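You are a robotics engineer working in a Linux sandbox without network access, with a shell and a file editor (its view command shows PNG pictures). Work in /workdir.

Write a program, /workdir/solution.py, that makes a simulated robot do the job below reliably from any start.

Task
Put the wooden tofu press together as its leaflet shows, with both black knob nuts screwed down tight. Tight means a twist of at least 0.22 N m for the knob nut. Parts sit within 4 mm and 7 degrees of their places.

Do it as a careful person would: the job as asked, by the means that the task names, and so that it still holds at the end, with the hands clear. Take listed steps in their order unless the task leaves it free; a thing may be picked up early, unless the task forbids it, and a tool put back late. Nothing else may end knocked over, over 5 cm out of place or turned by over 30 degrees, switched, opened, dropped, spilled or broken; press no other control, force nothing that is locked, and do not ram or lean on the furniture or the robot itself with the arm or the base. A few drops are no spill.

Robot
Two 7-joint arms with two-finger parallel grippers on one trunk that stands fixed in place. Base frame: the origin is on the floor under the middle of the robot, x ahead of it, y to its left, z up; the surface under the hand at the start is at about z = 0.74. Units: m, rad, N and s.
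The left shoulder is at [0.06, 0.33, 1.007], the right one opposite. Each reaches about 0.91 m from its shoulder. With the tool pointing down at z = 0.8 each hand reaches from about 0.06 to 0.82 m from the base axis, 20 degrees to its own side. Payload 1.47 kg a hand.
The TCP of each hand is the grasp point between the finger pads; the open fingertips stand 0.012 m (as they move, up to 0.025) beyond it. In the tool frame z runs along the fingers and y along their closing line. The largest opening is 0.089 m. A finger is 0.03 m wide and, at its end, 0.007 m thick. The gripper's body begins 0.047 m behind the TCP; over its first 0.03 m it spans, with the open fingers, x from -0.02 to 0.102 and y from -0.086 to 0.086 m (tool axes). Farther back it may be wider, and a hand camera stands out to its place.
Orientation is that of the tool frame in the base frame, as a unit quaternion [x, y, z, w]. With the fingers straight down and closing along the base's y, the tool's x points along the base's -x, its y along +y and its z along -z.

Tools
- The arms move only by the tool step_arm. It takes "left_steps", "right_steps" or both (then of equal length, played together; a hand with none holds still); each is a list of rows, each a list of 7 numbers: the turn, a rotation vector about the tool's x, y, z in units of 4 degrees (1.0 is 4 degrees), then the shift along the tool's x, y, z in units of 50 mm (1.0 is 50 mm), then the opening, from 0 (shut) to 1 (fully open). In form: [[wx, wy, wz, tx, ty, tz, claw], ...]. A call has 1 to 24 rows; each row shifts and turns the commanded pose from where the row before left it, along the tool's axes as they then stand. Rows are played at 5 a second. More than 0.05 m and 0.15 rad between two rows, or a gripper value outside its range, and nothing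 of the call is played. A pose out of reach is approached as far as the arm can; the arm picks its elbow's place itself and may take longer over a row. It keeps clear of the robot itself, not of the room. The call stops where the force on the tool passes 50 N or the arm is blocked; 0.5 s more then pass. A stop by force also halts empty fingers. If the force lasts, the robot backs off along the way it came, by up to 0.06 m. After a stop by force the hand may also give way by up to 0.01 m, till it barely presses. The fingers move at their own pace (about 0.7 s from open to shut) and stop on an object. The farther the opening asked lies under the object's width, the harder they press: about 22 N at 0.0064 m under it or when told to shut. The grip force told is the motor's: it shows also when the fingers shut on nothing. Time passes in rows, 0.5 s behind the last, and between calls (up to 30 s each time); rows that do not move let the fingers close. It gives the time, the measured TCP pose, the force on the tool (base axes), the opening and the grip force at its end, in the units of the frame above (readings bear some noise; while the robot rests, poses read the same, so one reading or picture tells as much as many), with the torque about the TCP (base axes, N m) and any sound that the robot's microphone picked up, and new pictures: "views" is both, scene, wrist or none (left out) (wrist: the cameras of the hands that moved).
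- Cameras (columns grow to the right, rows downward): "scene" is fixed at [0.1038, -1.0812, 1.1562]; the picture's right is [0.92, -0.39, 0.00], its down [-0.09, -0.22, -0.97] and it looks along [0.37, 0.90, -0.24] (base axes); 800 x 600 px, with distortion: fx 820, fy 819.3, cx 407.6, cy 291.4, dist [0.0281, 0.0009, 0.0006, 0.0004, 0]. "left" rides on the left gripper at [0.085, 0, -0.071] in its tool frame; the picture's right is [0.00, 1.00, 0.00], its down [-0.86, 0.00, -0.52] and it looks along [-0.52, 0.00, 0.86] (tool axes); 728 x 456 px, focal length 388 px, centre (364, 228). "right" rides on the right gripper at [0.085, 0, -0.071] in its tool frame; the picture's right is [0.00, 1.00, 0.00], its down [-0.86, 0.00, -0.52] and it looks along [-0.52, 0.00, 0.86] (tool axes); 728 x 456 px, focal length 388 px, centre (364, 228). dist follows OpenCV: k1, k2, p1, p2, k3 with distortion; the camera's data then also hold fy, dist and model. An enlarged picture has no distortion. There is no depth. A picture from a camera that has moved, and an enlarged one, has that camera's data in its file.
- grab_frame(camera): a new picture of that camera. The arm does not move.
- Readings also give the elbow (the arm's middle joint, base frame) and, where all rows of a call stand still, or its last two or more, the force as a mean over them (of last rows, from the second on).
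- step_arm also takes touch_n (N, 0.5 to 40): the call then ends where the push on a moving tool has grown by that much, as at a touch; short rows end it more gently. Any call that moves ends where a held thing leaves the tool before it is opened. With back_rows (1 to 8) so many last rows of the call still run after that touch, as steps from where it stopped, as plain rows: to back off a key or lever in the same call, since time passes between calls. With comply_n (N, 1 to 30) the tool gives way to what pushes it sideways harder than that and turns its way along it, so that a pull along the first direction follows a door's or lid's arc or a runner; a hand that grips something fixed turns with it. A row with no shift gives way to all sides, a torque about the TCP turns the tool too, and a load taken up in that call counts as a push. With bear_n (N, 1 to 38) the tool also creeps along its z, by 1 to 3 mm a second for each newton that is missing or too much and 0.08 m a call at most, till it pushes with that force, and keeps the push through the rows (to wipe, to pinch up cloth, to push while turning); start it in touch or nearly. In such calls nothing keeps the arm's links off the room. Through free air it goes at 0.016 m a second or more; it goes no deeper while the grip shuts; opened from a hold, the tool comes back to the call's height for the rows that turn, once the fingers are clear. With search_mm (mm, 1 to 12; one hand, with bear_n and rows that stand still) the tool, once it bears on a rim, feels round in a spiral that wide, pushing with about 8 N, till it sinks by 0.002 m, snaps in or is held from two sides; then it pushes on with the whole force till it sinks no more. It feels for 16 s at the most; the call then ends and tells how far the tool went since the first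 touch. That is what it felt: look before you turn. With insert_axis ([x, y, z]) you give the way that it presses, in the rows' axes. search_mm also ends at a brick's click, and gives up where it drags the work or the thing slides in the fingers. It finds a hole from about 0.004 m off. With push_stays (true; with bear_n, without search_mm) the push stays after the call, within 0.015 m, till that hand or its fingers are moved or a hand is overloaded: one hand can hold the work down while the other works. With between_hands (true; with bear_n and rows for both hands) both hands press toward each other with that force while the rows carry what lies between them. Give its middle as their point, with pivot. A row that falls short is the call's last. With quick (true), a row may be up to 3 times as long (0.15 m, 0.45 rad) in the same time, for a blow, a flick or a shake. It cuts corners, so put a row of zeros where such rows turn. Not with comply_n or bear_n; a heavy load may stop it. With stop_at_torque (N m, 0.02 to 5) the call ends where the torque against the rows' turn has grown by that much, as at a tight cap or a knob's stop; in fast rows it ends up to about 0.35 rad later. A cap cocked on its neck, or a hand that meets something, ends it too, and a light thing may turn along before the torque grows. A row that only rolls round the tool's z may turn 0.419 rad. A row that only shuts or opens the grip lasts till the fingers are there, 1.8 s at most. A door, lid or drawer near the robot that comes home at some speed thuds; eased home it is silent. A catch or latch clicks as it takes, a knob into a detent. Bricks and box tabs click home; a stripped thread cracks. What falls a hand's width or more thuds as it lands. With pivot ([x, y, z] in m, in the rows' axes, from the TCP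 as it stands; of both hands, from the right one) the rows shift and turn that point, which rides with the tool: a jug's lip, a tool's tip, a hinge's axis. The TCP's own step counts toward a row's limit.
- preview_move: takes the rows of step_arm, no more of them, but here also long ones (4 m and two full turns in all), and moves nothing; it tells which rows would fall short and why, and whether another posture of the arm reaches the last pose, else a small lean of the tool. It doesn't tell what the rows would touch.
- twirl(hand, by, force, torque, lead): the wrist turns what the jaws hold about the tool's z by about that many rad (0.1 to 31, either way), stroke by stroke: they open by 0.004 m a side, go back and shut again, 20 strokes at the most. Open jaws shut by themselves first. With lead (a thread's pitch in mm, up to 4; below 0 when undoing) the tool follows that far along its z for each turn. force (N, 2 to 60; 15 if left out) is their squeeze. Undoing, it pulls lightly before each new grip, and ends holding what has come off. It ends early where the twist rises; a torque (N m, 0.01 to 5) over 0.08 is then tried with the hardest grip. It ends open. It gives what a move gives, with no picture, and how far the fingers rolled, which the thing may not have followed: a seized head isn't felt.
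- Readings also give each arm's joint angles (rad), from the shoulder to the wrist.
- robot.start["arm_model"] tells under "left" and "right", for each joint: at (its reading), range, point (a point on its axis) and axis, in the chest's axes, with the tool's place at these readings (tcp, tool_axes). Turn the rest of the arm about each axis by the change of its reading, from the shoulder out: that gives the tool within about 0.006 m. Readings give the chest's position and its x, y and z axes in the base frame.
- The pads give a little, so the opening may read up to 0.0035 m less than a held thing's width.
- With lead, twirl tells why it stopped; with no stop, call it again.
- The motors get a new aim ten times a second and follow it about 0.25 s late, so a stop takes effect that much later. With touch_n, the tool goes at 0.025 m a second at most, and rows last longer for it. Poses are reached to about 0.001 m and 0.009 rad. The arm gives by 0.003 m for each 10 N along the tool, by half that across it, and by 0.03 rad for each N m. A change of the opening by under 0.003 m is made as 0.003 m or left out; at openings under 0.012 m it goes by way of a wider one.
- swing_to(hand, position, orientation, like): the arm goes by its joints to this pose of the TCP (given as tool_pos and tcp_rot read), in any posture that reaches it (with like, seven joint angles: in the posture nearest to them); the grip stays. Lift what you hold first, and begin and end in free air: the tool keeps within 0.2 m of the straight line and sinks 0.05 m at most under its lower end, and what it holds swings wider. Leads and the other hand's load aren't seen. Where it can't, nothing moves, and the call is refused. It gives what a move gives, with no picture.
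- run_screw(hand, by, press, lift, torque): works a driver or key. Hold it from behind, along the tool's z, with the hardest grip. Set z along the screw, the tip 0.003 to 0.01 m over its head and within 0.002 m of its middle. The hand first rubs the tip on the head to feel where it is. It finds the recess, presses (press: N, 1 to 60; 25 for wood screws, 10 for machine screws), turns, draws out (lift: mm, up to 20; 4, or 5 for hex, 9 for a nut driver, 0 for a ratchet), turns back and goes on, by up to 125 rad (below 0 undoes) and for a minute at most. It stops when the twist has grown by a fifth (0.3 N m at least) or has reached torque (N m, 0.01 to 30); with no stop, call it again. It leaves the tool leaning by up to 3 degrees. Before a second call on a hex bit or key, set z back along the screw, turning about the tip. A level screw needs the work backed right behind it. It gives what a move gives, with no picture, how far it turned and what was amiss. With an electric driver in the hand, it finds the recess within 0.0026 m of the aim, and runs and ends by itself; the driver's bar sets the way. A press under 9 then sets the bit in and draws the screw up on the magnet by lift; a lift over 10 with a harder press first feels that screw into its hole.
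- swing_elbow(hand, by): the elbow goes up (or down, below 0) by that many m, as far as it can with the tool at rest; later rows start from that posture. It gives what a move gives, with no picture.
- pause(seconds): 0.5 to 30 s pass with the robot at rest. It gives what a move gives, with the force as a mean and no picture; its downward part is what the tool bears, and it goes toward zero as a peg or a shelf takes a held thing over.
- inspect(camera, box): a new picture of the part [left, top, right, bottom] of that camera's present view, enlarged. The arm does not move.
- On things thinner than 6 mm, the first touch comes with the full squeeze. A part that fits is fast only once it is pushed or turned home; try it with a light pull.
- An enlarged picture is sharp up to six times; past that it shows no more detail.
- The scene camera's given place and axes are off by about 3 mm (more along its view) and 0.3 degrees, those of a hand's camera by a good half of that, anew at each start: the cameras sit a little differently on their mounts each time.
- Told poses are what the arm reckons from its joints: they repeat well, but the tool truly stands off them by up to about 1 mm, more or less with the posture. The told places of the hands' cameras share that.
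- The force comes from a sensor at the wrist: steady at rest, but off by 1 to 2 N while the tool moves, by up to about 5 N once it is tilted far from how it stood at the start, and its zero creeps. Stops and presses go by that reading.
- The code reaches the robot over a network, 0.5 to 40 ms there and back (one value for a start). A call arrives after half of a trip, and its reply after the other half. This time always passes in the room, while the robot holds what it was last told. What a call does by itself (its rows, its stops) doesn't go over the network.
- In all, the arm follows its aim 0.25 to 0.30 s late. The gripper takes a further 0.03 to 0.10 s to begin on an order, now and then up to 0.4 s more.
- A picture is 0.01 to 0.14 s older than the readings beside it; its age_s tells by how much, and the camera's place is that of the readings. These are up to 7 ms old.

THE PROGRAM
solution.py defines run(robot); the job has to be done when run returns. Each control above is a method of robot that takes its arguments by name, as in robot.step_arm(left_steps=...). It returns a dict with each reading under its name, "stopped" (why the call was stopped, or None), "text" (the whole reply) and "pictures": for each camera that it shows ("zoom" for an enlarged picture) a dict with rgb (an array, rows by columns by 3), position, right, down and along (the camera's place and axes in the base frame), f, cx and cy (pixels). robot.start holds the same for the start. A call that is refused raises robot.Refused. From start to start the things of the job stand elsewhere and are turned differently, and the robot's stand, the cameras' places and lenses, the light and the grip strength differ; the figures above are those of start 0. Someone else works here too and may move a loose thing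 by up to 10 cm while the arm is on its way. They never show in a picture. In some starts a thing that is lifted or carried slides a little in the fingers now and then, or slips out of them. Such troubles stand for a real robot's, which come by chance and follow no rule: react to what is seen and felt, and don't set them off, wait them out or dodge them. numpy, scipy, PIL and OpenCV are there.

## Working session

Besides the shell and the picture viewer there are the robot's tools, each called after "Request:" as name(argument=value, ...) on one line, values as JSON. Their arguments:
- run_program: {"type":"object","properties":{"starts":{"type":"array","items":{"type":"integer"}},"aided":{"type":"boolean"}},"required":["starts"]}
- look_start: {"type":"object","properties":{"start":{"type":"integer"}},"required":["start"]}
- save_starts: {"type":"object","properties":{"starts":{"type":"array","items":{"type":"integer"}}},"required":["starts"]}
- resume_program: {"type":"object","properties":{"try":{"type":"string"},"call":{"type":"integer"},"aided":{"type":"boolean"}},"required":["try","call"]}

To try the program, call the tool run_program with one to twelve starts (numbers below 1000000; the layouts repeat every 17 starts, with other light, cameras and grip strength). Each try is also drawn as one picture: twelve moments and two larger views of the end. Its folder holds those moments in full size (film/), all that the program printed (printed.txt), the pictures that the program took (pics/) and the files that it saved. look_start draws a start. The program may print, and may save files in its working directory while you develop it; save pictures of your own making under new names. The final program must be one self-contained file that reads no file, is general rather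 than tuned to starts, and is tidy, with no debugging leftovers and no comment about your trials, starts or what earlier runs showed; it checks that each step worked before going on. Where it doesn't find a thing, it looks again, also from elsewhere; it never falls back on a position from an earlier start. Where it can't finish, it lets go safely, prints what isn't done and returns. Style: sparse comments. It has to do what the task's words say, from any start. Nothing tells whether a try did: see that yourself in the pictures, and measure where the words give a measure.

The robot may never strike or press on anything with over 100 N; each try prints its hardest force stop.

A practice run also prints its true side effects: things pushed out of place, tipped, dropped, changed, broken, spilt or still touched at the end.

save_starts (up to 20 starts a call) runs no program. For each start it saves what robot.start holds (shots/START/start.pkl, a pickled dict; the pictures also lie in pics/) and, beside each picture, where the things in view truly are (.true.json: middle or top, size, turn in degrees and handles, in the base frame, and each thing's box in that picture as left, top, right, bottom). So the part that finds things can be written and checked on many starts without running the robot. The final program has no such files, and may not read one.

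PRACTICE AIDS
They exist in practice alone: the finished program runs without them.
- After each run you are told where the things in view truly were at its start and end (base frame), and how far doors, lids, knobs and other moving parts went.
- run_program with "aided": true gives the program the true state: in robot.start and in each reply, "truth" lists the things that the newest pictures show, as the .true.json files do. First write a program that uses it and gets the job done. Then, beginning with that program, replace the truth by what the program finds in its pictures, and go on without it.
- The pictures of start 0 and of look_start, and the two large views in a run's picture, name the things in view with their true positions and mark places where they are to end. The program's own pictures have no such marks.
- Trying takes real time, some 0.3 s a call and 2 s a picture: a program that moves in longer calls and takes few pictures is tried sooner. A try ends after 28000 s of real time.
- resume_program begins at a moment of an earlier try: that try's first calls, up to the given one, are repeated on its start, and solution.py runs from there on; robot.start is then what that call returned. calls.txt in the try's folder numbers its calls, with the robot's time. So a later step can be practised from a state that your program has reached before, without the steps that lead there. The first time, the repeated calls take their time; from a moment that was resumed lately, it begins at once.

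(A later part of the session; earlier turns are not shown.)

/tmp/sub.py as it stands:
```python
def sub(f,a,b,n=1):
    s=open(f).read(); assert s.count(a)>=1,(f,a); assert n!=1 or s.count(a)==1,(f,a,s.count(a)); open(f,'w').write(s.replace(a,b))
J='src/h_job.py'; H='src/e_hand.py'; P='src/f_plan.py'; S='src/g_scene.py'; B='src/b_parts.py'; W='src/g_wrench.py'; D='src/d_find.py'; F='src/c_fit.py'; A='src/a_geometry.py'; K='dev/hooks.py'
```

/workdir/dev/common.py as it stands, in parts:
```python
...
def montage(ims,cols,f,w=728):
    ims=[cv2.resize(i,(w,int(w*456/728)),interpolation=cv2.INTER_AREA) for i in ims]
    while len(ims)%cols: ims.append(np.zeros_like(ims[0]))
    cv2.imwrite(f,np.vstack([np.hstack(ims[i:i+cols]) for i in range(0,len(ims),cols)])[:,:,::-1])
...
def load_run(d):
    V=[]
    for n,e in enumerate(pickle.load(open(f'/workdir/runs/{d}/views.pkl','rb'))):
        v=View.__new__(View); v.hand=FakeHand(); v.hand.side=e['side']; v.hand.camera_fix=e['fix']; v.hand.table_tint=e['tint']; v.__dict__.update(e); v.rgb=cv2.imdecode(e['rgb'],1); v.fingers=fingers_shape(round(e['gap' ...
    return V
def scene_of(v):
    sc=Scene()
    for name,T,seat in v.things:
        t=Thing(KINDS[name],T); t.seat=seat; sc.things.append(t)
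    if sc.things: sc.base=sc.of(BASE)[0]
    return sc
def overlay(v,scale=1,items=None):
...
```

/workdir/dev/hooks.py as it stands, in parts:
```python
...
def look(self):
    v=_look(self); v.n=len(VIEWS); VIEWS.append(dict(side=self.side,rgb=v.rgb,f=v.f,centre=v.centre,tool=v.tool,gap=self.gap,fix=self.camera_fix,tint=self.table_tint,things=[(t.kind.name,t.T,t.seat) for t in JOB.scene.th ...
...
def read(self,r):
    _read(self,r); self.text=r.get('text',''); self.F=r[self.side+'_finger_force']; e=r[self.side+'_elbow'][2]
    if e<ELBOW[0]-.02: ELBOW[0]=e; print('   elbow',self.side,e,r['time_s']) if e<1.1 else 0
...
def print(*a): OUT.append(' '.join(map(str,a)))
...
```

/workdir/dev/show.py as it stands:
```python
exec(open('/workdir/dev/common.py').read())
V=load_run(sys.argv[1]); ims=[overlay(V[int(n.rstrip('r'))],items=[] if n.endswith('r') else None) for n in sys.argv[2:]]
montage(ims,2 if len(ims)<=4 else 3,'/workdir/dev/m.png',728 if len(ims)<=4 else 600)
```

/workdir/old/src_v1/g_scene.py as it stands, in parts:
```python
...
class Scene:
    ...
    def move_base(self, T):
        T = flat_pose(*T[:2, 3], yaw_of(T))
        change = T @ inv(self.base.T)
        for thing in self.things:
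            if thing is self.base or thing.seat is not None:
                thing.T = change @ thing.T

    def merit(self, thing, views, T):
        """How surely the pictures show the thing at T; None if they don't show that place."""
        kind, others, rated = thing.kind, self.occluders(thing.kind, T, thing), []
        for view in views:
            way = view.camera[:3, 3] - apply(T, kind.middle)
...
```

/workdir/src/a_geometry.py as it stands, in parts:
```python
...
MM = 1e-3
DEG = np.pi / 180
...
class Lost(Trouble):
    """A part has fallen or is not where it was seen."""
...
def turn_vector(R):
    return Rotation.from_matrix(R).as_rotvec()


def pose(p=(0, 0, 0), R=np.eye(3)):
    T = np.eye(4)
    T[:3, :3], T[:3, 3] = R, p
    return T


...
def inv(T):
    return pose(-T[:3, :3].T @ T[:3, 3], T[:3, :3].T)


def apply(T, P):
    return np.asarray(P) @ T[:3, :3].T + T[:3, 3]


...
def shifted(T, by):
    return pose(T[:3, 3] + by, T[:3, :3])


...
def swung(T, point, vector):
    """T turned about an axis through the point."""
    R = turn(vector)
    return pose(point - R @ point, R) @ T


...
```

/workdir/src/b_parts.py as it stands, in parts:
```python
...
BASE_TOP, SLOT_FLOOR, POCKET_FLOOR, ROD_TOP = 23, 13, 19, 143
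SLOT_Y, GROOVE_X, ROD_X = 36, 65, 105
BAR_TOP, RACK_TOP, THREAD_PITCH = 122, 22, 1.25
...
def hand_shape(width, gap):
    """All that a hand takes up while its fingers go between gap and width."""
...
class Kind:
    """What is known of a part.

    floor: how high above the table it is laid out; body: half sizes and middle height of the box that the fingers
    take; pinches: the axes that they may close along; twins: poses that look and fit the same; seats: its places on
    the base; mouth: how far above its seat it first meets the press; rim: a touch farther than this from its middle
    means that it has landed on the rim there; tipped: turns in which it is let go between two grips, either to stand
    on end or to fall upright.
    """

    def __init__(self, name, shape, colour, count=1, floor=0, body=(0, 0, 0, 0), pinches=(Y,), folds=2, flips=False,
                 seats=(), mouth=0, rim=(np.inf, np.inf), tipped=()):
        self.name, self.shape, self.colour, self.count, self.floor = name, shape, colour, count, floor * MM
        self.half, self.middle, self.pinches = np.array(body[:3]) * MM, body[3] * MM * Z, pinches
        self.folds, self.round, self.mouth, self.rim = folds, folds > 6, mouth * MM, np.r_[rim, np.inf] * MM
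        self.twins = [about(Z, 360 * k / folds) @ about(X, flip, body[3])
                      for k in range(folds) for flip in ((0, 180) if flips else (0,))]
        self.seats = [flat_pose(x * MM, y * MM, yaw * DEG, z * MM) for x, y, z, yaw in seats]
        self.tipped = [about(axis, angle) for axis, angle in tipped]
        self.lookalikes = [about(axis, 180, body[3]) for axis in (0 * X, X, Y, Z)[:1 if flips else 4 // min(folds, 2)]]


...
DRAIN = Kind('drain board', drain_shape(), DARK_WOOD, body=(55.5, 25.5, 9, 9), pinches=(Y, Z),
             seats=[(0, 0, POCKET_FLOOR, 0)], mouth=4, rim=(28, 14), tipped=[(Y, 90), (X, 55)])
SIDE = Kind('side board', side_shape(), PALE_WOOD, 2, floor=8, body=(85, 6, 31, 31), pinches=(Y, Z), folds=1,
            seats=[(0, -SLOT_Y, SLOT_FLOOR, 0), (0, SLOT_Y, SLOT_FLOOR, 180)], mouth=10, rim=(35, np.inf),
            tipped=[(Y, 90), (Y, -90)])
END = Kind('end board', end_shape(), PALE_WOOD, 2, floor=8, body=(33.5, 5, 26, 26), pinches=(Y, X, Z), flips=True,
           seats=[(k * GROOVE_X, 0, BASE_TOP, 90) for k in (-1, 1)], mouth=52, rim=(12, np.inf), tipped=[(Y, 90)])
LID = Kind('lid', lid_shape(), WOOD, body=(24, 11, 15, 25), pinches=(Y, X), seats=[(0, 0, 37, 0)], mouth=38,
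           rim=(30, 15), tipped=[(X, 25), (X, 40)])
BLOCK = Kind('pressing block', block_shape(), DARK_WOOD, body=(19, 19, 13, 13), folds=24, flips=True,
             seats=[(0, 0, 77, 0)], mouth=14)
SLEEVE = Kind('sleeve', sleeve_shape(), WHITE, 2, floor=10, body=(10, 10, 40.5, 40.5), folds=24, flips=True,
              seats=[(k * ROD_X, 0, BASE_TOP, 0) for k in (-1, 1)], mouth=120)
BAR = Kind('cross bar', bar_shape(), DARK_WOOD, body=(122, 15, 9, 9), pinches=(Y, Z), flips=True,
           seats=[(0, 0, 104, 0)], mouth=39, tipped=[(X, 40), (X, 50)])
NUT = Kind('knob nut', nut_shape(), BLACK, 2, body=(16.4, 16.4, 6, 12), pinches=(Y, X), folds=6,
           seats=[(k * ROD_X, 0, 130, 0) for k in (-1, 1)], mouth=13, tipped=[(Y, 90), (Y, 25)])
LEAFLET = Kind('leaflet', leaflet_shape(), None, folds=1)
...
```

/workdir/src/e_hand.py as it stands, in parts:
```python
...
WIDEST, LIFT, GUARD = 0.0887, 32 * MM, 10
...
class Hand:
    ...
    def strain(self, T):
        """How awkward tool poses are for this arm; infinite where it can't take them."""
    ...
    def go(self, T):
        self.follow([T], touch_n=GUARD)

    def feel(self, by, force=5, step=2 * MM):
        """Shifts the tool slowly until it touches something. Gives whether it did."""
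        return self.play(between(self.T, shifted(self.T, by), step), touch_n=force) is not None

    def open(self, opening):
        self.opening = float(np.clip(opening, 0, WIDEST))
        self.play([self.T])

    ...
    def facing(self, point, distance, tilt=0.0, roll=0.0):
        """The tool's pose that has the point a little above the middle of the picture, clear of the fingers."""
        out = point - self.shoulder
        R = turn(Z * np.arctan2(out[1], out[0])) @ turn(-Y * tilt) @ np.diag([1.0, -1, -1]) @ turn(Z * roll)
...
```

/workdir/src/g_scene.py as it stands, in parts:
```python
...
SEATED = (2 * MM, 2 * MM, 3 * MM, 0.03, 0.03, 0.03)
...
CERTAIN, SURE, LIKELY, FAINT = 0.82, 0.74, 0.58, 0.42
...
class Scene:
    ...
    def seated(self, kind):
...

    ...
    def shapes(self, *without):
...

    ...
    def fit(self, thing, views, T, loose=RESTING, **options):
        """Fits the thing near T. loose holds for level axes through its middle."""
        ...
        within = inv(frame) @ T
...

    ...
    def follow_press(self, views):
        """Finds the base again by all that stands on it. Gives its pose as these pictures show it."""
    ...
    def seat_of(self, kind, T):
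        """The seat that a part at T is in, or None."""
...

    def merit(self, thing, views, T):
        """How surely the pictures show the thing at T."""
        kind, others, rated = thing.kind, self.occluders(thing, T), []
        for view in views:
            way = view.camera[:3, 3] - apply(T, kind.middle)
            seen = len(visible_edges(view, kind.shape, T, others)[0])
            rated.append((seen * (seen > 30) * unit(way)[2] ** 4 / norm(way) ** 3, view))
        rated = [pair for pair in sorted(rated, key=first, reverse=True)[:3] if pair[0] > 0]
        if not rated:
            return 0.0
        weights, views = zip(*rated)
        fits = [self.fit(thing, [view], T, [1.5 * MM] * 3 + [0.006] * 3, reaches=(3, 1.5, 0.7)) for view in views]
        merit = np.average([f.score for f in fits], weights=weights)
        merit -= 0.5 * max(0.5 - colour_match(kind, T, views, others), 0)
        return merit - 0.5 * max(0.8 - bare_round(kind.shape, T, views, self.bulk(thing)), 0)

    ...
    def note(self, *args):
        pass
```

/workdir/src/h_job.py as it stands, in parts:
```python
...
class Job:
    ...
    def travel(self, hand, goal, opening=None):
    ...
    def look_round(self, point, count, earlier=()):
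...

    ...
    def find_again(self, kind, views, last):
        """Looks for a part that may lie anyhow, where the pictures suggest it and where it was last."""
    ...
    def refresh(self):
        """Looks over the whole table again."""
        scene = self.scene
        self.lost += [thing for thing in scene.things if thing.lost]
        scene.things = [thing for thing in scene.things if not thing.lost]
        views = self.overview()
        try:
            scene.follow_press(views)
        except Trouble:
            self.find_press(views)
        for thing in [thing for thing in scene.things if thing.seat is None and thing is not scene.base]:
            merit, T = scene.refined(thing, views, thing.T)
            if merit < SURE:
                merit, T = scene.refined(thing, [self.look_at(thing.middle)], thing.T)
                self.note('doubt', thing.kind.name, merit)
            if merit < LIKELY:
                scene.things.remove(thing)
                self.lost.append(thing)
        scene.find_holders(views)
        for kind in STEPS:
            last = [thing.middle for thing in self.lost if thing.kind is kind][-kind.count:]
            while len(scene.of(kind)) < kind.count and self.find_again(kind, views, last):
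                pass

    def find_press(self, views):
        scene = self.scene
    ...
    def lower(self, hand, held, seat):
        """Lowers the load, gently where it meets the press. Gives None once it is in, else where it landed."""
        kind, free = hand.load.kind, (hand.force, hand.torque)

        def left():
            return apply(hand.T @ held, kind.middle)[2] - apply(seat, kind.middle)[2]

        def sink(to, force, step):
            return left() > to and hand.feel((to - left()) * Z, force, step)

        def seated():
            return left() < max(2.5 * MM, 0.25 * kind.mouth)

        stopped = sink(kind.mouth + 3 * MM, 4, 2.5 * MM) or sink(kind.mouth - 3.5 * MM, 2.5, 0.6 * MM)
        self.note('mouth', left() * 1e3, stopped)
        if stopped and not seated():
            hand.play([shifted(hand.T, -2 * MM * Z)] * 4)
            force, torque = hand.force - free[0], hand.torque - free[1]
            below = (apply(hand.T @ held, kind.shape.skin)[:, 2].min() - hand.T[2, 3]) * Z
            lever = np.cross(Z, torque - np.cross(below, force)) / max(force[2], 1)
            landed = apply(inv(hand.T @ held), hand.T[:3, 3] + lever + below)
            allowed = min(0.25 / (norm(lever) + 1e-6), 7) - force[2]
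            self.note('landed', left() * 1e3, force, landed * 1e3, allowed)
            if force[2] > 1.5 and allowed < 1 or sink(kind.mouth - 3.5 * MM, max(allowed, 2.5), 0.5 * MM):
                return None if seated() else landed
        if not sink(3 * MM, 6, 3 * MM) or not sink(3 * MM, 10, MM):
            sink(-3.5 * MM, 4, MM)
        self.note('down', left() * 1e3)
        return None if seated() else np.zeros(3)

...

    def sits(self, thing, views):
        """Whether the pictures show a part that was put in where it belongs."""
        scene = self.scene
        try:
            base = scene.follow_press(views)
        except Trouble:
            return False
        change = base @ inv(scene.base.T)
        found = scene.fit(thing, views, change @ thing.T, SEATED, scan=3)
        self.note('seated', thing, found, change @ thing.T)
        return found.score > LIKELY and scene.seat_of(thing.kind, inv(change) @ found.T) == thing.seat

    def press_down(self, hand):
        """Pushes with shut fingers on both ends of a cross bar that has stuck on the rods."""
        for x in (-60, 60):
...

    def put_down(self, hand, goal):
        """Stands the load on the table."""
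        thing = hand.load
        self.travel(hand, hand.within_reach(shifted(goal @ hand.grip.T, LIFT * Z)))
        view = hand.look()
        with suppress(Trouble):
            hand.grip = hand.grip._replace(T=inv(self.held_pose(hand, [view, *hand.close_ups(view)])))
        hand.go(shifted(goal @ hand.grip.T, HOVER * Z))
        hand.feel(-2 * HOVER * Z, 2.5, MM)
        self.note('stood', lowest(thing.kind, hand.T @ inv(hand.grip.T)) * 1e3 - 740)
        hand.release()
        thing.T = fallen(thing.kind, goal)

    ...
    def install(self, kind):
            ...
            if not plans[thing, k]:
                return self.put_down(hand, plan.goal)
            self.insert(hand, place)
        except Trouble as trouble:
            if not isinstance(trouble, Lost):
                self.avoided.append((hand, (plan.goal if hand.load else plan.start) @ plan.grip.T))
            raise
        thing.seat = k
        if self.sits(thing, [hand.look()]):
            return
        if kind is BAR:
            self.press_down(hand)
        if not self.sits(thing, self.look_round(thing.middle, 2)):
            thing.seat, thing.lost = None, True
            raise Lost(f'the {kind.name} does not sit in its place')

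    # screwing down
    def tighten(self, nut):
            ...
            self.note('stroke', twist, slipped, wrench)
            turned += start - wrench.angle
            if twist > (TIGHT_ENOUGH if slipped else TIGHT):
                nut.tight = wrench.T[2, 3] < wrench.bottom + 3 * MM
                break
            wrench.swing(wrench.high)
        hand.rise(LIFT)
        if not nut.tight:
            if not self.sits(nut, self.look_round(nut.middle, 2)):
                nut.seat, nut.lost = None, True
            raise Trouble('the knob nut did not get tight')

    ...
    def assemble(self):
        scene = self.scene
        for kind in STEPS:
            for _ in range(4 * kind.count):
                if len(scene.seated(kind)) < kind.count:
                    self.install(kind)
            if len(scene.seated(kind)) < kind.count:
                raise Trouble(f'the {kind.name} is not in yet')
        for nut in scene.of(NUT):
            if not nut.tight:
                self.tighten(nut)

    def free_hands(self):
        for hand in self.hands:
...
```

View /workdir/dev/m.png

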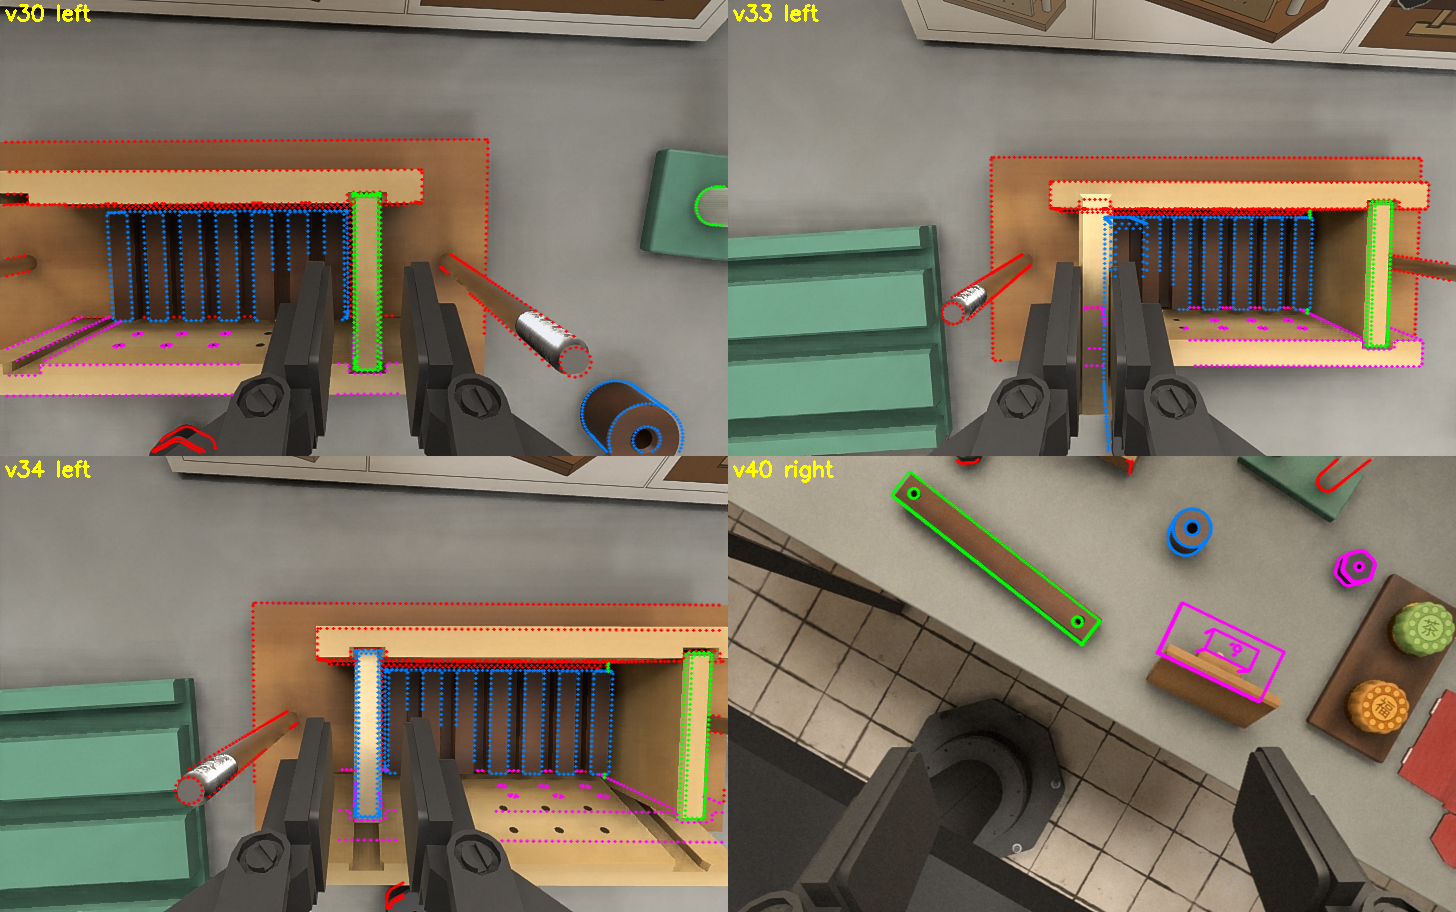

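```bash
cd /workdir; cp -r src old/src_v3; cat > /tmp/e1.py <<'EOF'
exec(open('/tmp/sub.py').read())
sub(B,"""the base; mouth: how far above its seat it first meets the press; rim: a touch farther than this from its middle
    means that it has landed on the rim there; tipped: turns in which it is let go between two grips, either to stand
    on end or to fall upright.""","""the base; mouth: how far above its seat it first meets the press; home: how far above its seat it is safely in;
    rim: a touch farther than this from its middle means that it has landed on the rim there; tipped: turns in which
    it is let go between two grips, either to stand on end or to fall upright.""")
sub(B,"seats=(), mouth=0, rim=","seats=(), mouth=0, home=0, rim=")
sub(B,"""        self.folds, self.round, self.mouth, self.rim = folds, folds > 6, mouth * MM, np.r_[rim, np.inf] * MM
""","""        self.folds, self.round = folds, folds > 6
        self.mouth, self.home, self.rim = mouth * MM, home * MM, np.r_[rim, np.inf] * MM
""")
sub(B,"mouth=4, rim","mouth=4, home=2.5, rim")
sub(B,"""seats=[(0, -SLOT_Y, SLOT_FLOOR, 0), (0, SLOT_Y, SLOT_FLOOR, 180)], mouth=10, rim=(35, np.inf),
            tipped=""","""seats=[(0, -SIDE_Y, SLOT_FLOOR, 0), (0, SIDE_Y, SLOT_FLOOR, 180)], mouth=10, home=5, rim=(35, np.inf),
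            tipped=""")
sub(B,"mouth=52, rim=(12, np.inf), tipped=[(Y, 90)])","mouth=52, home=13, rim=(12, np.inf),\n           tipped=[(Y, 90)])")
sub(B,"mouth=38,\n           rim","mouth=38,\n           home=9, rim")
sub(B,"mouth=14)","mouth=14, home=4)")
sub(B,"mouth=120)","mouth=120, home=30)")
sub(B,"mouth=39,","mouth=39, home=10,")
sub(B,"mouth=13,","mouth=13, home=3.3,")
sub(A,"SLOT_Y, GROOVE_X, ROD_X = 36, 65, 105","SLOT_Y, SIDE_Y, GROOVE_X, ROD_X = 36, 36.7, 65, 105") if False else None
s=open(B).read()
f=B if 'SLOT_Y, GROOVE_X, ROD_X' in s else A
sub(f,"SLOT_Y, GROOVE_X, ROD_X = 36, 65, 105","SLOT_Y, SIDE_Y, GROOVE_X, ROD_X = 36, 36.7, 65, 105")

sub(J,"""        def seated():
            return left() < max(2.5 * MM, 0.25 * kind.mouth)

""","")
sub(J,"if stopped and not seated():","if stopped and left() > kind.home:")
sub(J,"return None if seated() else landed","return None if left() < kind.home else landed")
sub(J,"""        if not sink(3 * MM, 6, 3 * MM) or not sink(3 * MM, 10, MM):
            sink(-3.5 * MM, 4, MM)
""","""        if kind is END:  # held to the very bottom, it could lever a side board over
            sink(9 * MM, 6, 3 * MM)
        elif not sink(3 * MM, 6, 3 * MM) or not sink(3 * MM, 10, MM):
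            sink(-3.5 * MM, 4, MM)
""")
sub(J,"return None if seated() else np.zeros(3)","return None if left() < kind.home else np.zeros(3)")
s=open(J).read()
a=s.index("    def sits(self"); b=s.index("    def put_down(")
s=s[:a]+'''    def push(self, thing, point, by):
        """Pushes the thing with shut fingers, whose tips start from the point."""
        skin, heights, options = hand_shape(0, 0).skin, self.scene.heights(thing), []
        for hand, tilt, roll in itertools.product(self.hands, (0, 15, 30, 45), np.arange(-5, 6) * 0.45):
            R = hand.facing(point, 0, tilt * DEG, roll)[:3, :3]
            tips = skin @ R.T
            tips = tips[tips[:, 2] < tips[:, 2].min() + 10 * MM]
            T = pose(point - np.r_[tips[np.argmax(tips @ by), :2], tips[:, 2].min()], R)
            options.append((max(hand.strain(P) + heights.cost(apply(P, skin)) for P in (T, shifted(T, by))), hand, T))
        cost, hand, T = min(options, key=first)
        if cost < np.inf:
            self.travel(hand, T, MM)
            hand.feel(by, 6, MM)
            hand.go(T)

    def mend(self, thing, T):
        """Pushes a side board upright, or a part that has stuck on its way down home."""
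        kind, seat = thing.kind, thing.T
        if kind is SIDE:
            lean = apply(inv(seat) @ T, 2 * kind.middle)[1]
            out = np.sign(lean) * seat[:3, 1]
            thing.T = T
            self.push(thing, apply(seat, 52 * MM * Z) + (abs(lean) + 16 * MM) * out, -(abs(lean) + 7 * MM) * out)
            thing.T = seat
        else:
            for x in (-0.5, 0.5):
                top = apply(seat, kind.middle + x * kind.half * X) + kind.half * Z
                self.push(thing, top + LIFT * Z, -LIFT * Z)

    def check(self, views, new=None):
        """Makes sure that the new part and the loose boards sit in their places, and mends what doesn't."""
        scene = self.scene
        for thing in [thing for thing in scene.seated(SIDE) + scene.seated(END) if thing is not new] + [new] * bool(new):
            sits, found = scene.sits(thing, views)
            if sits or thing is not new and found.seen < 30:
                continue
            views = self.look_round(thing.middle, 2)
            sits, found = scene.sits(thing, views)
            if not sits and (thing.kind in (END, BAR) or thing.kind is SIDE and found.score > LIKELY):
                self.mend(thing, found.T)
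                views = self.look_round(thing.middle, 2)
                sits, found = scene.sits(thing, views)
            if not sits:
                thing.seat, thing.lost = None, True
                raise Lost(f'the {thing.kind.name} does not sit in its place')

'''+s[b:]
open(J,'w').write(s)
sub(J,"""        if self.sits(thing, [hand.look()]):
            return
        if kind is BAR:
            self.press_down(hand)
        if not self.sits(thing, self.look_round(thing.middle, 2)):
            thing.seat, thing.lost = None, True
            raise Lost(f'the {kind.name} does not sit in its place')
""","""        self.check([hand.look()], thing)
""")
sub(J,"""            if not self.sits(nut, self.look_round(nut.middle, 2)):
                nut.seat, nut.lost = None, True
""","""            self.check([hand.look()], nut)
""")
sub(J,"""                self.tighten(nut)
""","""                self.tighten(nut)
        self.check(self.look_round(apply(scene.base.T, 0.04 * Z), 2))
""")
sub(J,"""self.find_again(kind, views, last):
                pass
""","""self.find_again(kind, views, last):
                pass
        self.check(self.look_round(apply(scene.base.T, 0.04 * Z), 1))
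""")
sub(S,"""    def merit(self""",'''    def sits(self, thing, views):
        """Whether the pictures show a part that was put in where it belongs, and its fit. A side board may lean."""
        try:
            change = self.follow_press(views) @ inv(self.base.T)
        except Trouble:
            change = np.eye(4)
        T, leans = change @ thing.T, (0, 18, -13) if thing.kind is SIDE else (0,)
        guesses = [swung(T, apply(T, -6 * MM * np.sign(lean) * Y), T[:3, 0] * lean * DEG) for lean in leans]
        found = max((self.fit(thing, views, guess, SEATED, scan=3) for guess in guesses), key=lambda f: f.score)
        self.note('seated', thing, found, T)
        found = found._replace(T=inv(change) @ found.T)
        return found.score > LIKELY and self.seat_of(thing.kind, found.T) == thing.seat, found

    def merit(self''')
EOF
python3 /tmp/e1.py && grep -n "SIDE_Y" src/*.py | head -3
cat > dev/x.py <<'EOF'
exec(open('/workdir/dev/common.py').read())
import re,collections
R=collections.defaultdict(list)
for run in sys.argv[1:]:
    V=load_run(run); ns=sorted({int(x) for x in re.findall(r'IN v(\d+)',open(f'/workdir/runs/{run}/log.txt').read())})
    for n in ns:
        v=V[n]; sc=scene_of(v)
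        for t in sc.seated(SIDE)+sc.seated(END):
            ok,f=sc.sits(t,[v]); off=inv(t.T)@f.T
            R[t.kind.name].append((f.seen,f.score,ok))
            if not ok and f.seen>25: print(run,n,t.kind.name,t.seat,f.seen,round(f.score,2),((apply(off,t.kind.middle)-t.kind.middle)*1e3).round(1),(turn_vector(off[:3,:3])/DEG).round(1))
for k,r in R.items():
    r=np.array(r); r=r[r[:,0]>25]; print(k,len(r),np.percentile(r[:,1],[0,5,25,50]).round(2))
EOF
time python3 dev/x.py 025_start0 025_start1 025_start2 025_start8 032_start4 033_start4
```

```text
src/b_parts.py:3:SLOT_Y, SIDE_Y, GROOVE_X, ROD_X = 36, 36.7, 65, 105
src/b_parts.py:239:            seats=[(0, -SIDE_Y, SLOT_FLOOR, 0), (0, SIDE_Y, SLOT_FLOOR, 180)], mouth=10, home=5, rim=(35, np.inf),
025_start2 33 side board 0 136 0.95 [0.1 0.2 4.2] [ 0.3 -0.4  0.2]
025_start8 36 side board 0 214 0.89 [ 0.3 -5.8  0.5] [12.7  0.  -0.3]
025_start8 45 side board 0 323 0.5 [ 0.7  0.5 -0.4] [-0.3  0.9  0.3]
025_start8 53 side board 0 265 0.48 [ -0.3 -10.6   2.3] [23.5 -0.   0.3]
025_start8 62 side board 1 206 0.83 [0.4 7.2 2. ] [-9.9 -0.5 -0.1]
025_start8 62 side board 0 192 0.65 [-0.4  7.6  1.2] [-12.3  -0.2  -1.4]
025_start8 66 side board 1 83 0.87 [ 0.4  7.1 -0.2] [-9.5 -0.  -0. ]
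025_start8 70 side board 1 270 0.9 [-0.6 -1.4 -1. ] [-0.4  0.2 -0.2]
025_start8 70 side board 0 242 0.71 [-0.5  5.9 -0.5] [-10.8  -0.3   1. ]
032_start4 34 side board 1 237 0.85 [ -0.4 -10.1   0.7] [19.9 -0.4  0.1]
033_start4 25 side board 0 238 0.99 [ 1.5 -0.3  4.5] [-0.7  0.   0.1]
033_start4 31 side board 0 74 0.3 [-0.3 -2.6  3. ] [0.9 0.6 0.9]
side board 94 [0.3  0.66 0.89 0.94]
end board 61 [0.72 0.81 0.89 0.93]
real	0m51.406s
user	0m50.877s
sys	0m0.628s
```

```bash
cd /workdir; python3 dev/show.py 025_start8 36 45 53 62 66 70
```

```text
(no output)
```

View /workdir/dev/m.png

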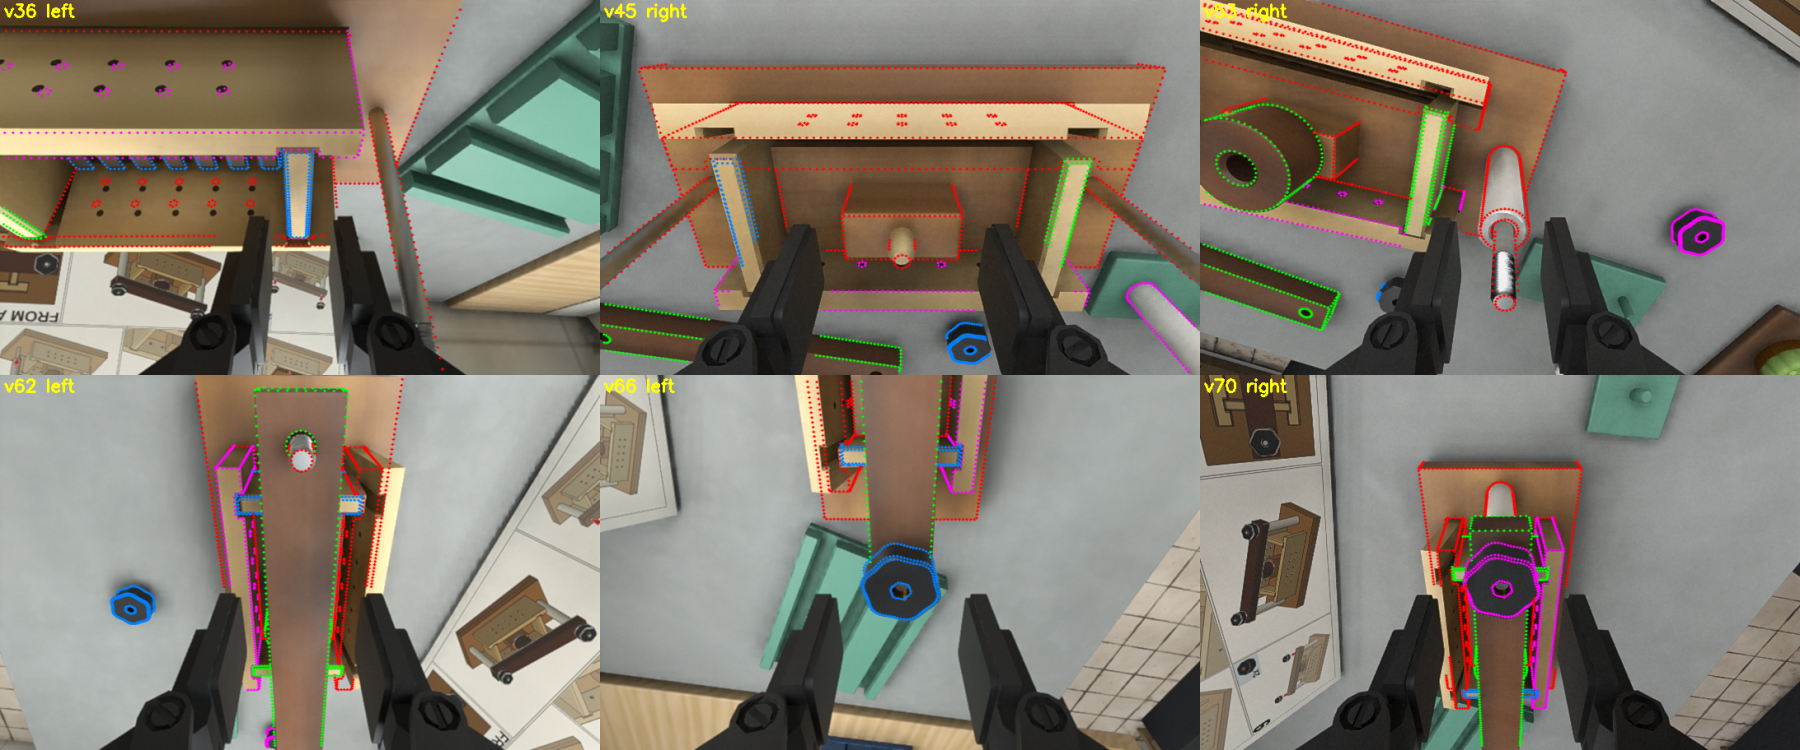

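```bash
cd /workdir; cat > dev/y.py <<'EOF'
exec(open('/workdir/dev/common.py').read())
for run,ns in (('025_start8',(36,45,53,62,66,70,71)),('032_start4',(34,38,39,40,41)),('033_start4',(25,31)),('025_start2',(33,))):
    V=load_run(run)
    for n in ns:
        v=V[n]; sc=scene_of(v)
        try: ch=sc.follow_press([v])@inv(sc.base.T)
        except Trouble: ch=np.eye(4); print('nobase')
        for t in sc.seated(SIDE):
            T=ch@t.T; out=[]
            for lean in (0,17,21,-13):
                g=swung(T, apply(T, -6 * MM * np.sign(lean) * Y), T[:3, 0] * lean * DEG)
                f=sc.fit(t,[v],g,SEATED,scan=3); off=inv(T)@f.T
                out.append(f'{f.score:.2f} n{f.seen:3d} {((apply(off,t.kind.middle)-t.kind.middle)*1e3).round()[1:]} {turn_vector(off[:3,:3])[0]/DEG:.0f}')
            print(run[-1],n,t.seat,sc.seat_of(SIDE,t.T),' | '.join(out))
EOF
python3 dev/y.py
```

```text
8 36 1 1 0.96 n170 [-0.  1.] 1 | 0.28 n151 [-10.  -2.] 18 | 0.36 n136 [-12.  -1.] 23 | 0.44 n179 [ 6. -0.] -11
8 36 0 0 0.61 n210 [-3.  3.] 1 | 0.90 n214 [-6.  1.] 13 | 0.77 n213 [-8. -3.] 22 | 0.31 n188 [ 6. -1.] -13
8 45 1 1 0.93 n103 [-0.  0.] -1 | 0.41 n104 [-10.   1.] 17 | 0.41 n107 [-12.   2.] 21 | 0.59 n101 [6. 1.] -13
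8 45 0 0 0.49 n324 [ 0. -0.] -0 | 0.27 n400 [-7. -0.] 15 | 0.35 n407 [-12.   1.] 24 | 0.29 n254 [5. 1.] -14
8 53 1 1 0.91 n129 [-0.  2.] -1 | 0.27 n133 [-9.  2.] 17 | 0.23 n143 [-12.   1.] 22 | 0.68 n 94 [7. 3.] -12
8 53 0 0 0.33 n205 [ 0. -0.] -2 | 0.45 n246 [-10.   1.] 22 | 0.51 n261 [-11.   3.] 23 | 0.34 n270 [9. 1.] -13
8 62 1 1 0.82 n243 [-0. -0.] -0 | 0.39 n211 [-6. -0.] 18 | 0.26 n213 [-10.   3.] 23 | 0.83 n206 [7. 2.] -10
8 62 0 0 0.61 n241 [ 0. -1.] -1 | 0.49 n230 [-9.  7.] 19 | 0.37 n233 [-10.   2.] 22 | 0.64 n193 [8. 1.] -12
8 66 1 1 0.80 n 94 [-0.  1.] -1 | 0.36 n122 [-8. -1.] 16 | 0.21 n127 [-12.  -1.] 21 | 0.87 n 83 [7. 0.] -9
8 66 0 0 0.59 n 90 [-1. -3.] -0 | 0.45 n143 [-12.   4.] 18 | 0.40 n125 [-11.   1.] 22 | 0.48 n 85 [7. 2.] -12
8 70 1 1 0.90 n270 [-0.  1.] -0 | 0.39 n243 [-7.  0.] 18 | 0.27 n232 [-11.  -0.] 22 | 0.82 n212 [ 7. -1.] -10
8 70 0 0 0.63 n236 [-0. -4.] 1 | 0.57 n247 [-7.  2.] 14 | 0.41 n217 [-11.  -2.] 24 | 0.72 n244 [6. 0.] -11
8 71 1 None 0.82 n225 [ 0. -0.] -1 | 0.30 n218 [-9. -2.] 18 | 0.30 n201 [-10.  -1.] 22 | 0.82 n210 [ 7. -1.] -9
8 71 0 None 0.65 n212 [-0. -2.] 1 | 0.56 n246 [-7. -4.] 13 | 0.37 n212 [-10.   2.] 21 | 0.59 n227 [6. 1.] -12
4 34 1 1 0.49 n183 [-2. -4.] -1 | 0.85 n239 [-10.   1.] 20 | 0.85 n236 [-10.   0.] 20 | 0.44 n150 [7. 1.] -12
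4 34 0 0 0.94 n268 [-1.  1.] 2 | 0.40 n361 [-10.   3.] 21 | 0.40 n375 [-10.   0.] 21 | 0.51 n250 [10. -1.] -10
4 38 1 1 0.63 n  7 [ 0. -0.] -0 | 0.76 n 20 [-9.  0.] 17 | 0.88 n  7 [-12.  -1.] 21 | 0.95 n 15 [8. 1.] -13
4 38 0 0 0.00 n  0 [-0. -0.] 0 | 0.00 n  0 [-9.  0.] 17 | 0.00 n  0 [-12.   0.] 21 | 0.00 n  0 [7. 1.] -13
4 39 1 1 0.92 n243 [-0. -0.] 0 | 0.60 n272 [-10.   4.] 20 | 0.59 n270 [-10.   1.] 21 | 0.58 n226 [ 8. -1.] -15
4 39 0 0 0.78 n224 [1. 1.] -1 | 0.53 n276 [-9.  3.] 18 | 0.48 n274 [-11.   3.] 22 | 0.74 n235 [7. 1.] -13
4 40 1 1 0.00 n  0 [ 0. -0.] 0 | 0.00 n  0 [-9.  0.] 17 | 0.00 n  0 [-12.   0.] 21 | 0.00 n  0 [7. 1.] -13
4 40 0 0 0.00 n  0 [-0. -0.] 0 | 0.00 n  0 [-9.  0.] 17 | 0.00 n  0 [-12.   0.] 21 | 0.00 n  0 [7. 1.] -13
4 41 1 1 0.99 n 93 [0. 0.] 0 | 0.51 n138 [-8. -0.] 16 | 0.45 n144 [-12.  -2.] 20 | 0.66 n114 [6. 2.] -12
4 41 0 0 0.61 n100 [0. 0.] 1 | 0.75 n118 [-8.  0.] 13 | 0.41 n131 [-11.   0.] 21 | 0.66 n 90 [7. 0.] -12
4 25 1 1 0.78 n 93 [1. 2.] -1 | 0.29 n104 [-9.  1.] 17 | 0.29 n102 [-11.  -1.] 21 | 0.46 n 31 [7. 2.] -14
4 25 0 0 0.99 n238 [-0.  4.] -1 | 0.39 n331 [-10.   6.] 20 | 0.39 n333 [-10.   4.] 20 | 0.34 n233 [9. 1.] -14
4 31 1 1 0.89 n313 [0. 0.] 1 | 0.57 n346 [-9. -0.] 19 | 0.58 n384 [-12.   2.] 23 | 0.64 n322 [6. 1.] -11
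4 31 0 0 0.30 n 74 [-3.  3.] 1 | 0.28 n174 [-9. -0.] 17 | 0.13 n182 [-11.  -0.] 21 | 0.00 n  0 [7. 1.] -13
2 33 1 1 0.86 n215 [0. 1.] 0 | 0.31 n241 [-8.  2.] 17 | 0.32 n252 [-10.   3.] 21 | 0.55 n180 [7. 2.] -11
2 33 0 0 0.98 n136 [0. 4.] 1 | 0.23 n344 [-7. -1.] 20 | 0.32 n342 [-10.   2.] 25 | 0.53 n287 [5. 3.] -14
```

```bash
cd /workdir; cat > dev/y.py <<'EOF'
exec(open('/workdir/dev/common.py').read())
ims=[]
for run,ns,k in (('025_start8',(36,45,53,62,66,70),0),('032_start4',(41,),0),('033_start4',(31,),0)):
    V=load_run(run)
    for n in ns:
        v=V[n]; sc=scene_of(v)
        try: ch=sc.follow_press([v])@inv(sc.base.T)
        except Trouble: ch=np.eye(4); print('nobase')
        for t in sc.seated(SIDE):
            if t.seat!=k: continue
            T=ch@t.T; out=[]
            for lean in (0,8,11,14,17,20,23):
              for y in (-3,0,3):
                g=swung(T@pose(y*MM*Y), apply(T, (y-6) * MM * Y), T[:3, 0] * lean * DEG)
                f=sc.fit(t,[v],g,SEATED,reaches=(2.5,1.2),scan=2); off=inv(T)@f.T
                out.append((f.score,f'{f.score:.2f} n{f.seen:3d} {(off[:3,3]*1e3).round(1)} {turn_vector(off[:3,:3])/DEG}',f.T))
            out.sort(key=first,reverse=True)
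            print(run[-1],n,' | '.join(o[1] for o in out[:2]))
            ims.append(overlay(v,items=[(SIDE.shape,out[0][2])]+sc.shapes(t)[:0]))
montage(ims,3,'/workdir/dev/m.png',600)
EOF
python3 dev/y.py
```

```text
8 36 0.93 n215 [0.2 0.7 1.2] [12.05  0.08 -0.19] | 0.92 n215 [0.1 0.3 1.1] [11.45  0.12 -0.12]
8 45 0.99 n344 [0.5 0.5 1. ] [11.43 -0.01 -0.  ] | 0.99 n345 [0.5 0.4 1. ] [11.27  0.01 -0.03]
8 53 1.00 n205 [-0.3  1.4  4.8] [12.09  0.74  0.3 ] | 1.00 n205 [-0.3  1.3  4.9] [12.07  0.75  0.3 ]
8 62 0.90 n242 [0.5 1.1 1.1] [11.24 -0.07 -0.08] | 0.90 n242 [0.4 1.  1. ] [11.14 -0.03 -0.1 ]
8 66 0.90 n119 [-0.2  0.9  2.2] [11.23 -0.2  -0.18] | 0.90 n121 [-0.1  0.4  2.5] [10.56 -0.44 -0.2 ]
8 70 0.89 n247 [0.1 0.9 1.5] [11.5   0.4  -0.05] | 0.89 n257 [-0.1  1.1  1.7] [11.6   0.3  -0.08]
4 41 0.88 n121 [-0.7 -0.6  1.2] [11.67  0.28 -1.07] | 0.87 n121 [-0.2 -0.6  1.9] [11.09 -0.21 -0.73]
4 31 0.54 n 86 [-1.1 -4.4  2.3] [0.68 1.22 2.25] | 0.51 n 93 [ 0.   0.8 -0.4] [7.58 1.37 2.05]
```

View /workdir/dev/m.png

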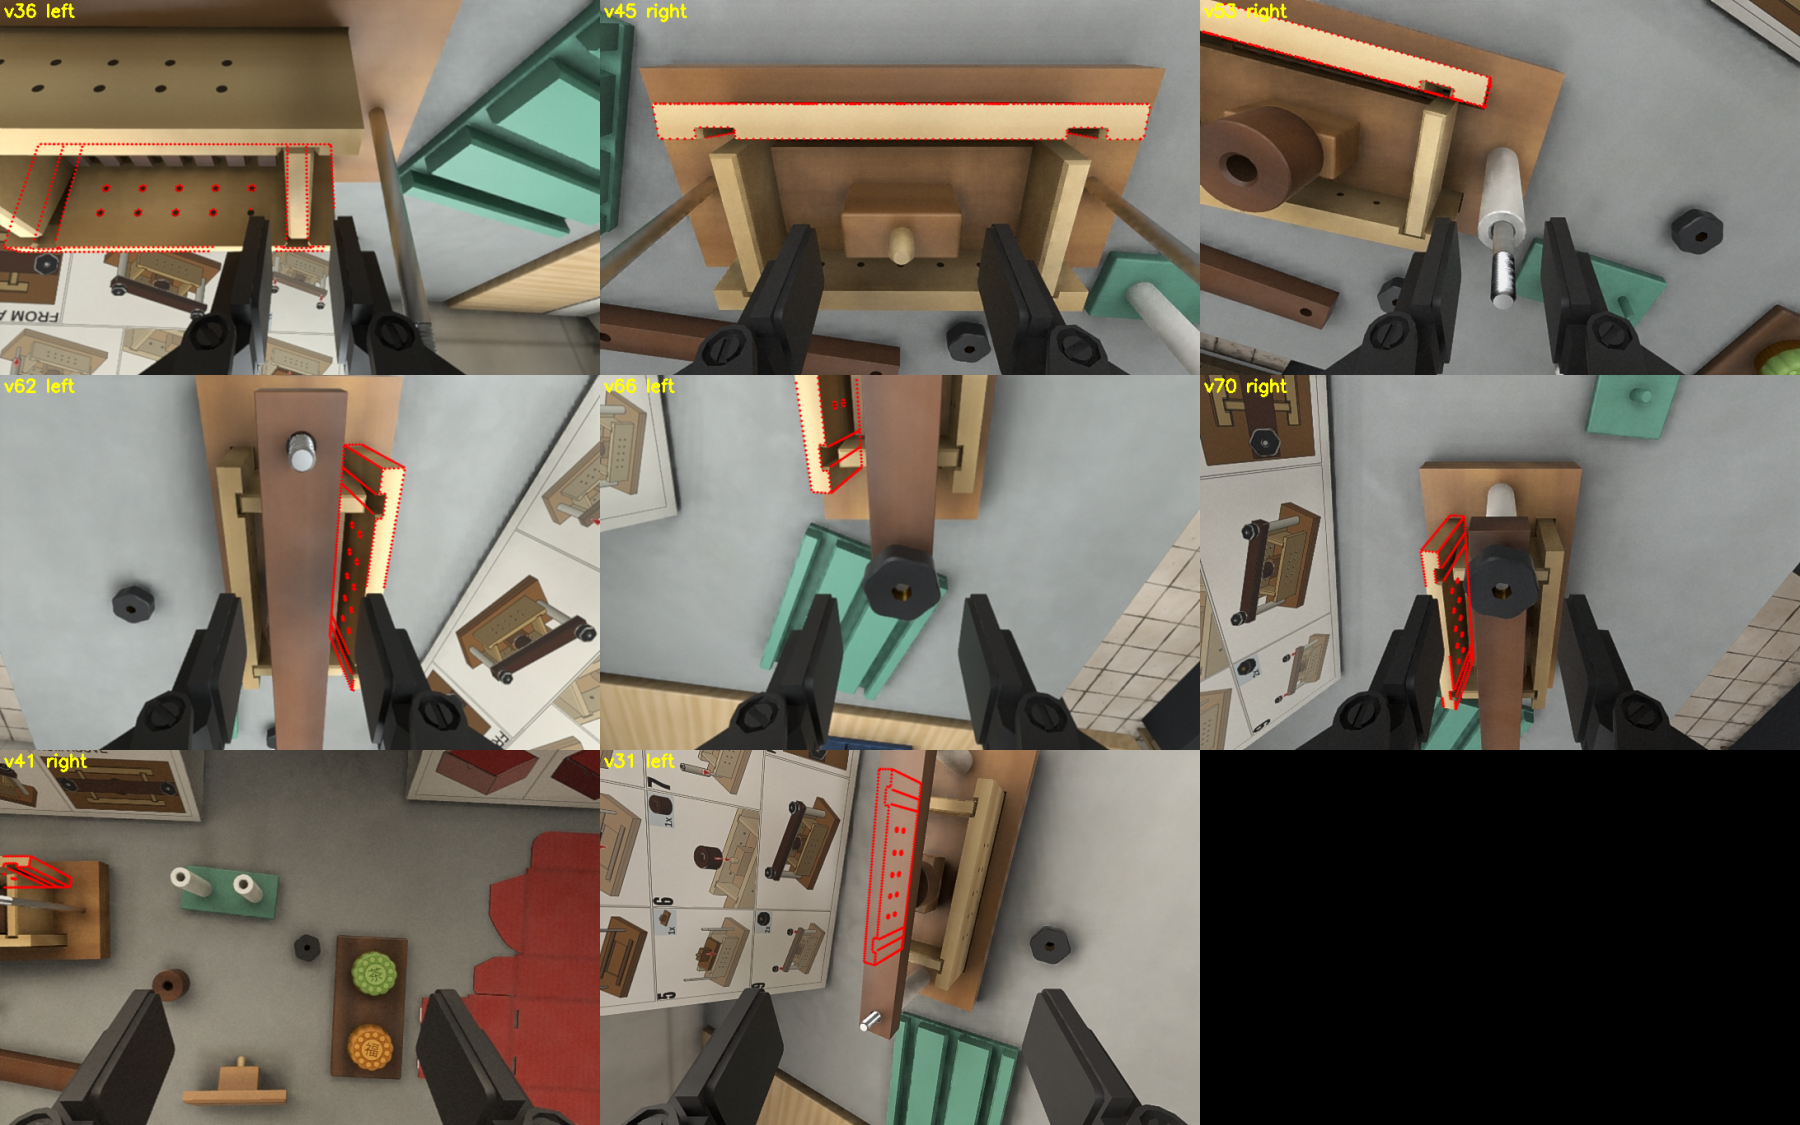

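```bash
cd /workdir; cat > /tmp/e1.py <<'EOF'
exec(open('/tmp/sub.py').read())
sub(S,"""        T, leans = change @ thing.T, (0, 18, -13) if thing.kind is SIDE else (0,)
        guesses = [swung(T, apply(T, -6 * MM * np.sign(lean) * Y), T[:3, 0] * lean * DEG) for lean in leans]
        found = max((self.fit(thing, views, guess, SEATED, scan=3) for guess in guesses), key=lambda f: f.score)
""","""        T = change @ thing.T
        found = self.fit(thing, views, T, SEATED, scan=3)
        for lean in (11, 15, 19) * (thing.kind is SIDE):
            leaning = self.fit(thing, views, swung(T, apply(T, -5 * MM * Y), T[:3, 0] * lean * DEG), SEATED, scan=3)
            found = leaning if leaning.score > found.score + 0.08 else found
""")
s=open(J).read()
a=s.index("    def mend(self"); b=s.index("    def check(")
s=s[:a]+'''    def mend(self, thing):
        """Pushes a side board that leans outward upright, or a part that has stuck on its way down home."""
        kind, seat = thing.kind, thing.T
        if kind is SIDE:
            return self.push(thing, apply(seat, np.array([0, -36, 52]) * MM), 27 * MM * seat[:3, 1])
        for x in (-0.5, 0.5):
            self.push(thing, apply(seat, kind.middle + x * kind.half * X) + (kind.half + LIFT) * Z, -LIFT * Z)

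'''+s[b:]
open(J,'w').write(s)
sub(J,"""            if not sits and (thing.kind in (END, BAR) or thing.kind is SIDE and found.score > LIKELY):
                self.mend(thing, found.T)
""","""            if not sits and thing.kind in (SIDE, END, BAR):
                self.mend(thing)
""")
EOF
python3 /tmp/e1.py; time python3 dev/x.py 025_start0 025_start1 025_start2 025_start3 025_start5 025_start8 032_start4 033_start4; grep -n "@" runs/032_start4/log.txt | head -8
```

```text
025_start2 33 side board 0 136 0.95 [0.1 0.2 4.2] [ 0.3 -0.4  0.2]
025_start8 36 side board 0 217 0.92 [ 0.3 -5.8  0.5] [11.7  0.1 -0.2]
025_start8 45 side board 0 344 0.99 [ 0.5 -5.7  0.4] [11.4 -0.  -0. ]
025_start8 49 side board 0 252 0.92 [ 0.7 -5.5 -0.1] [ 9.9  0.4 -0. ]
025_start8 53 side board 0 205 1.0 [ 0.1 -5.   4. ] [12.   0.7  0.3]
025_start8 57 side board 0 142 0.95 [-0.1 -5.2  0.6] [11.  -0.6 -0. ]
025_start8 62 side board 0 241 0.89 [ 0.4 -5.1  0.5] [11.  0. -0.]
025_start8 66 side board 0 121 0.91 [-0.2 -5.2  1.6] [11.  -0.3 -0.1]
025_start8 70 side board 1 270 0.9 [-0.6 -1.4 -1. ] [-0.4  0.2 -0.2]
025_start8 70 side board 0 250 0.87 [ 0.1 -5.2  1.2] [11.4  0.2 -0.1]
032_start4 34 side board 1 239 0.84 [ -0.2 -10.2   0.5] [19.8 -0.4  0.2]
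033_start4 25 side board 0 238 0.99 [ 1.5 -0.3  4.5] [-0.7  0.   0.1]
033_start4 31 side board 0 74 0.3 [-0.3 -2.6  3. ] [0.9 0.6 0.9]
side board 99 [0.3  0.84 0.91 0.94]
end board 62 [0.72 0.81 0.89 0.93]
4:@91
12:@122
18:@151
24:@179
30:@207
37:@238
47:@325
53:@379
real	0m56.635s
user	0m56.291s
sys	0m0.492s
```

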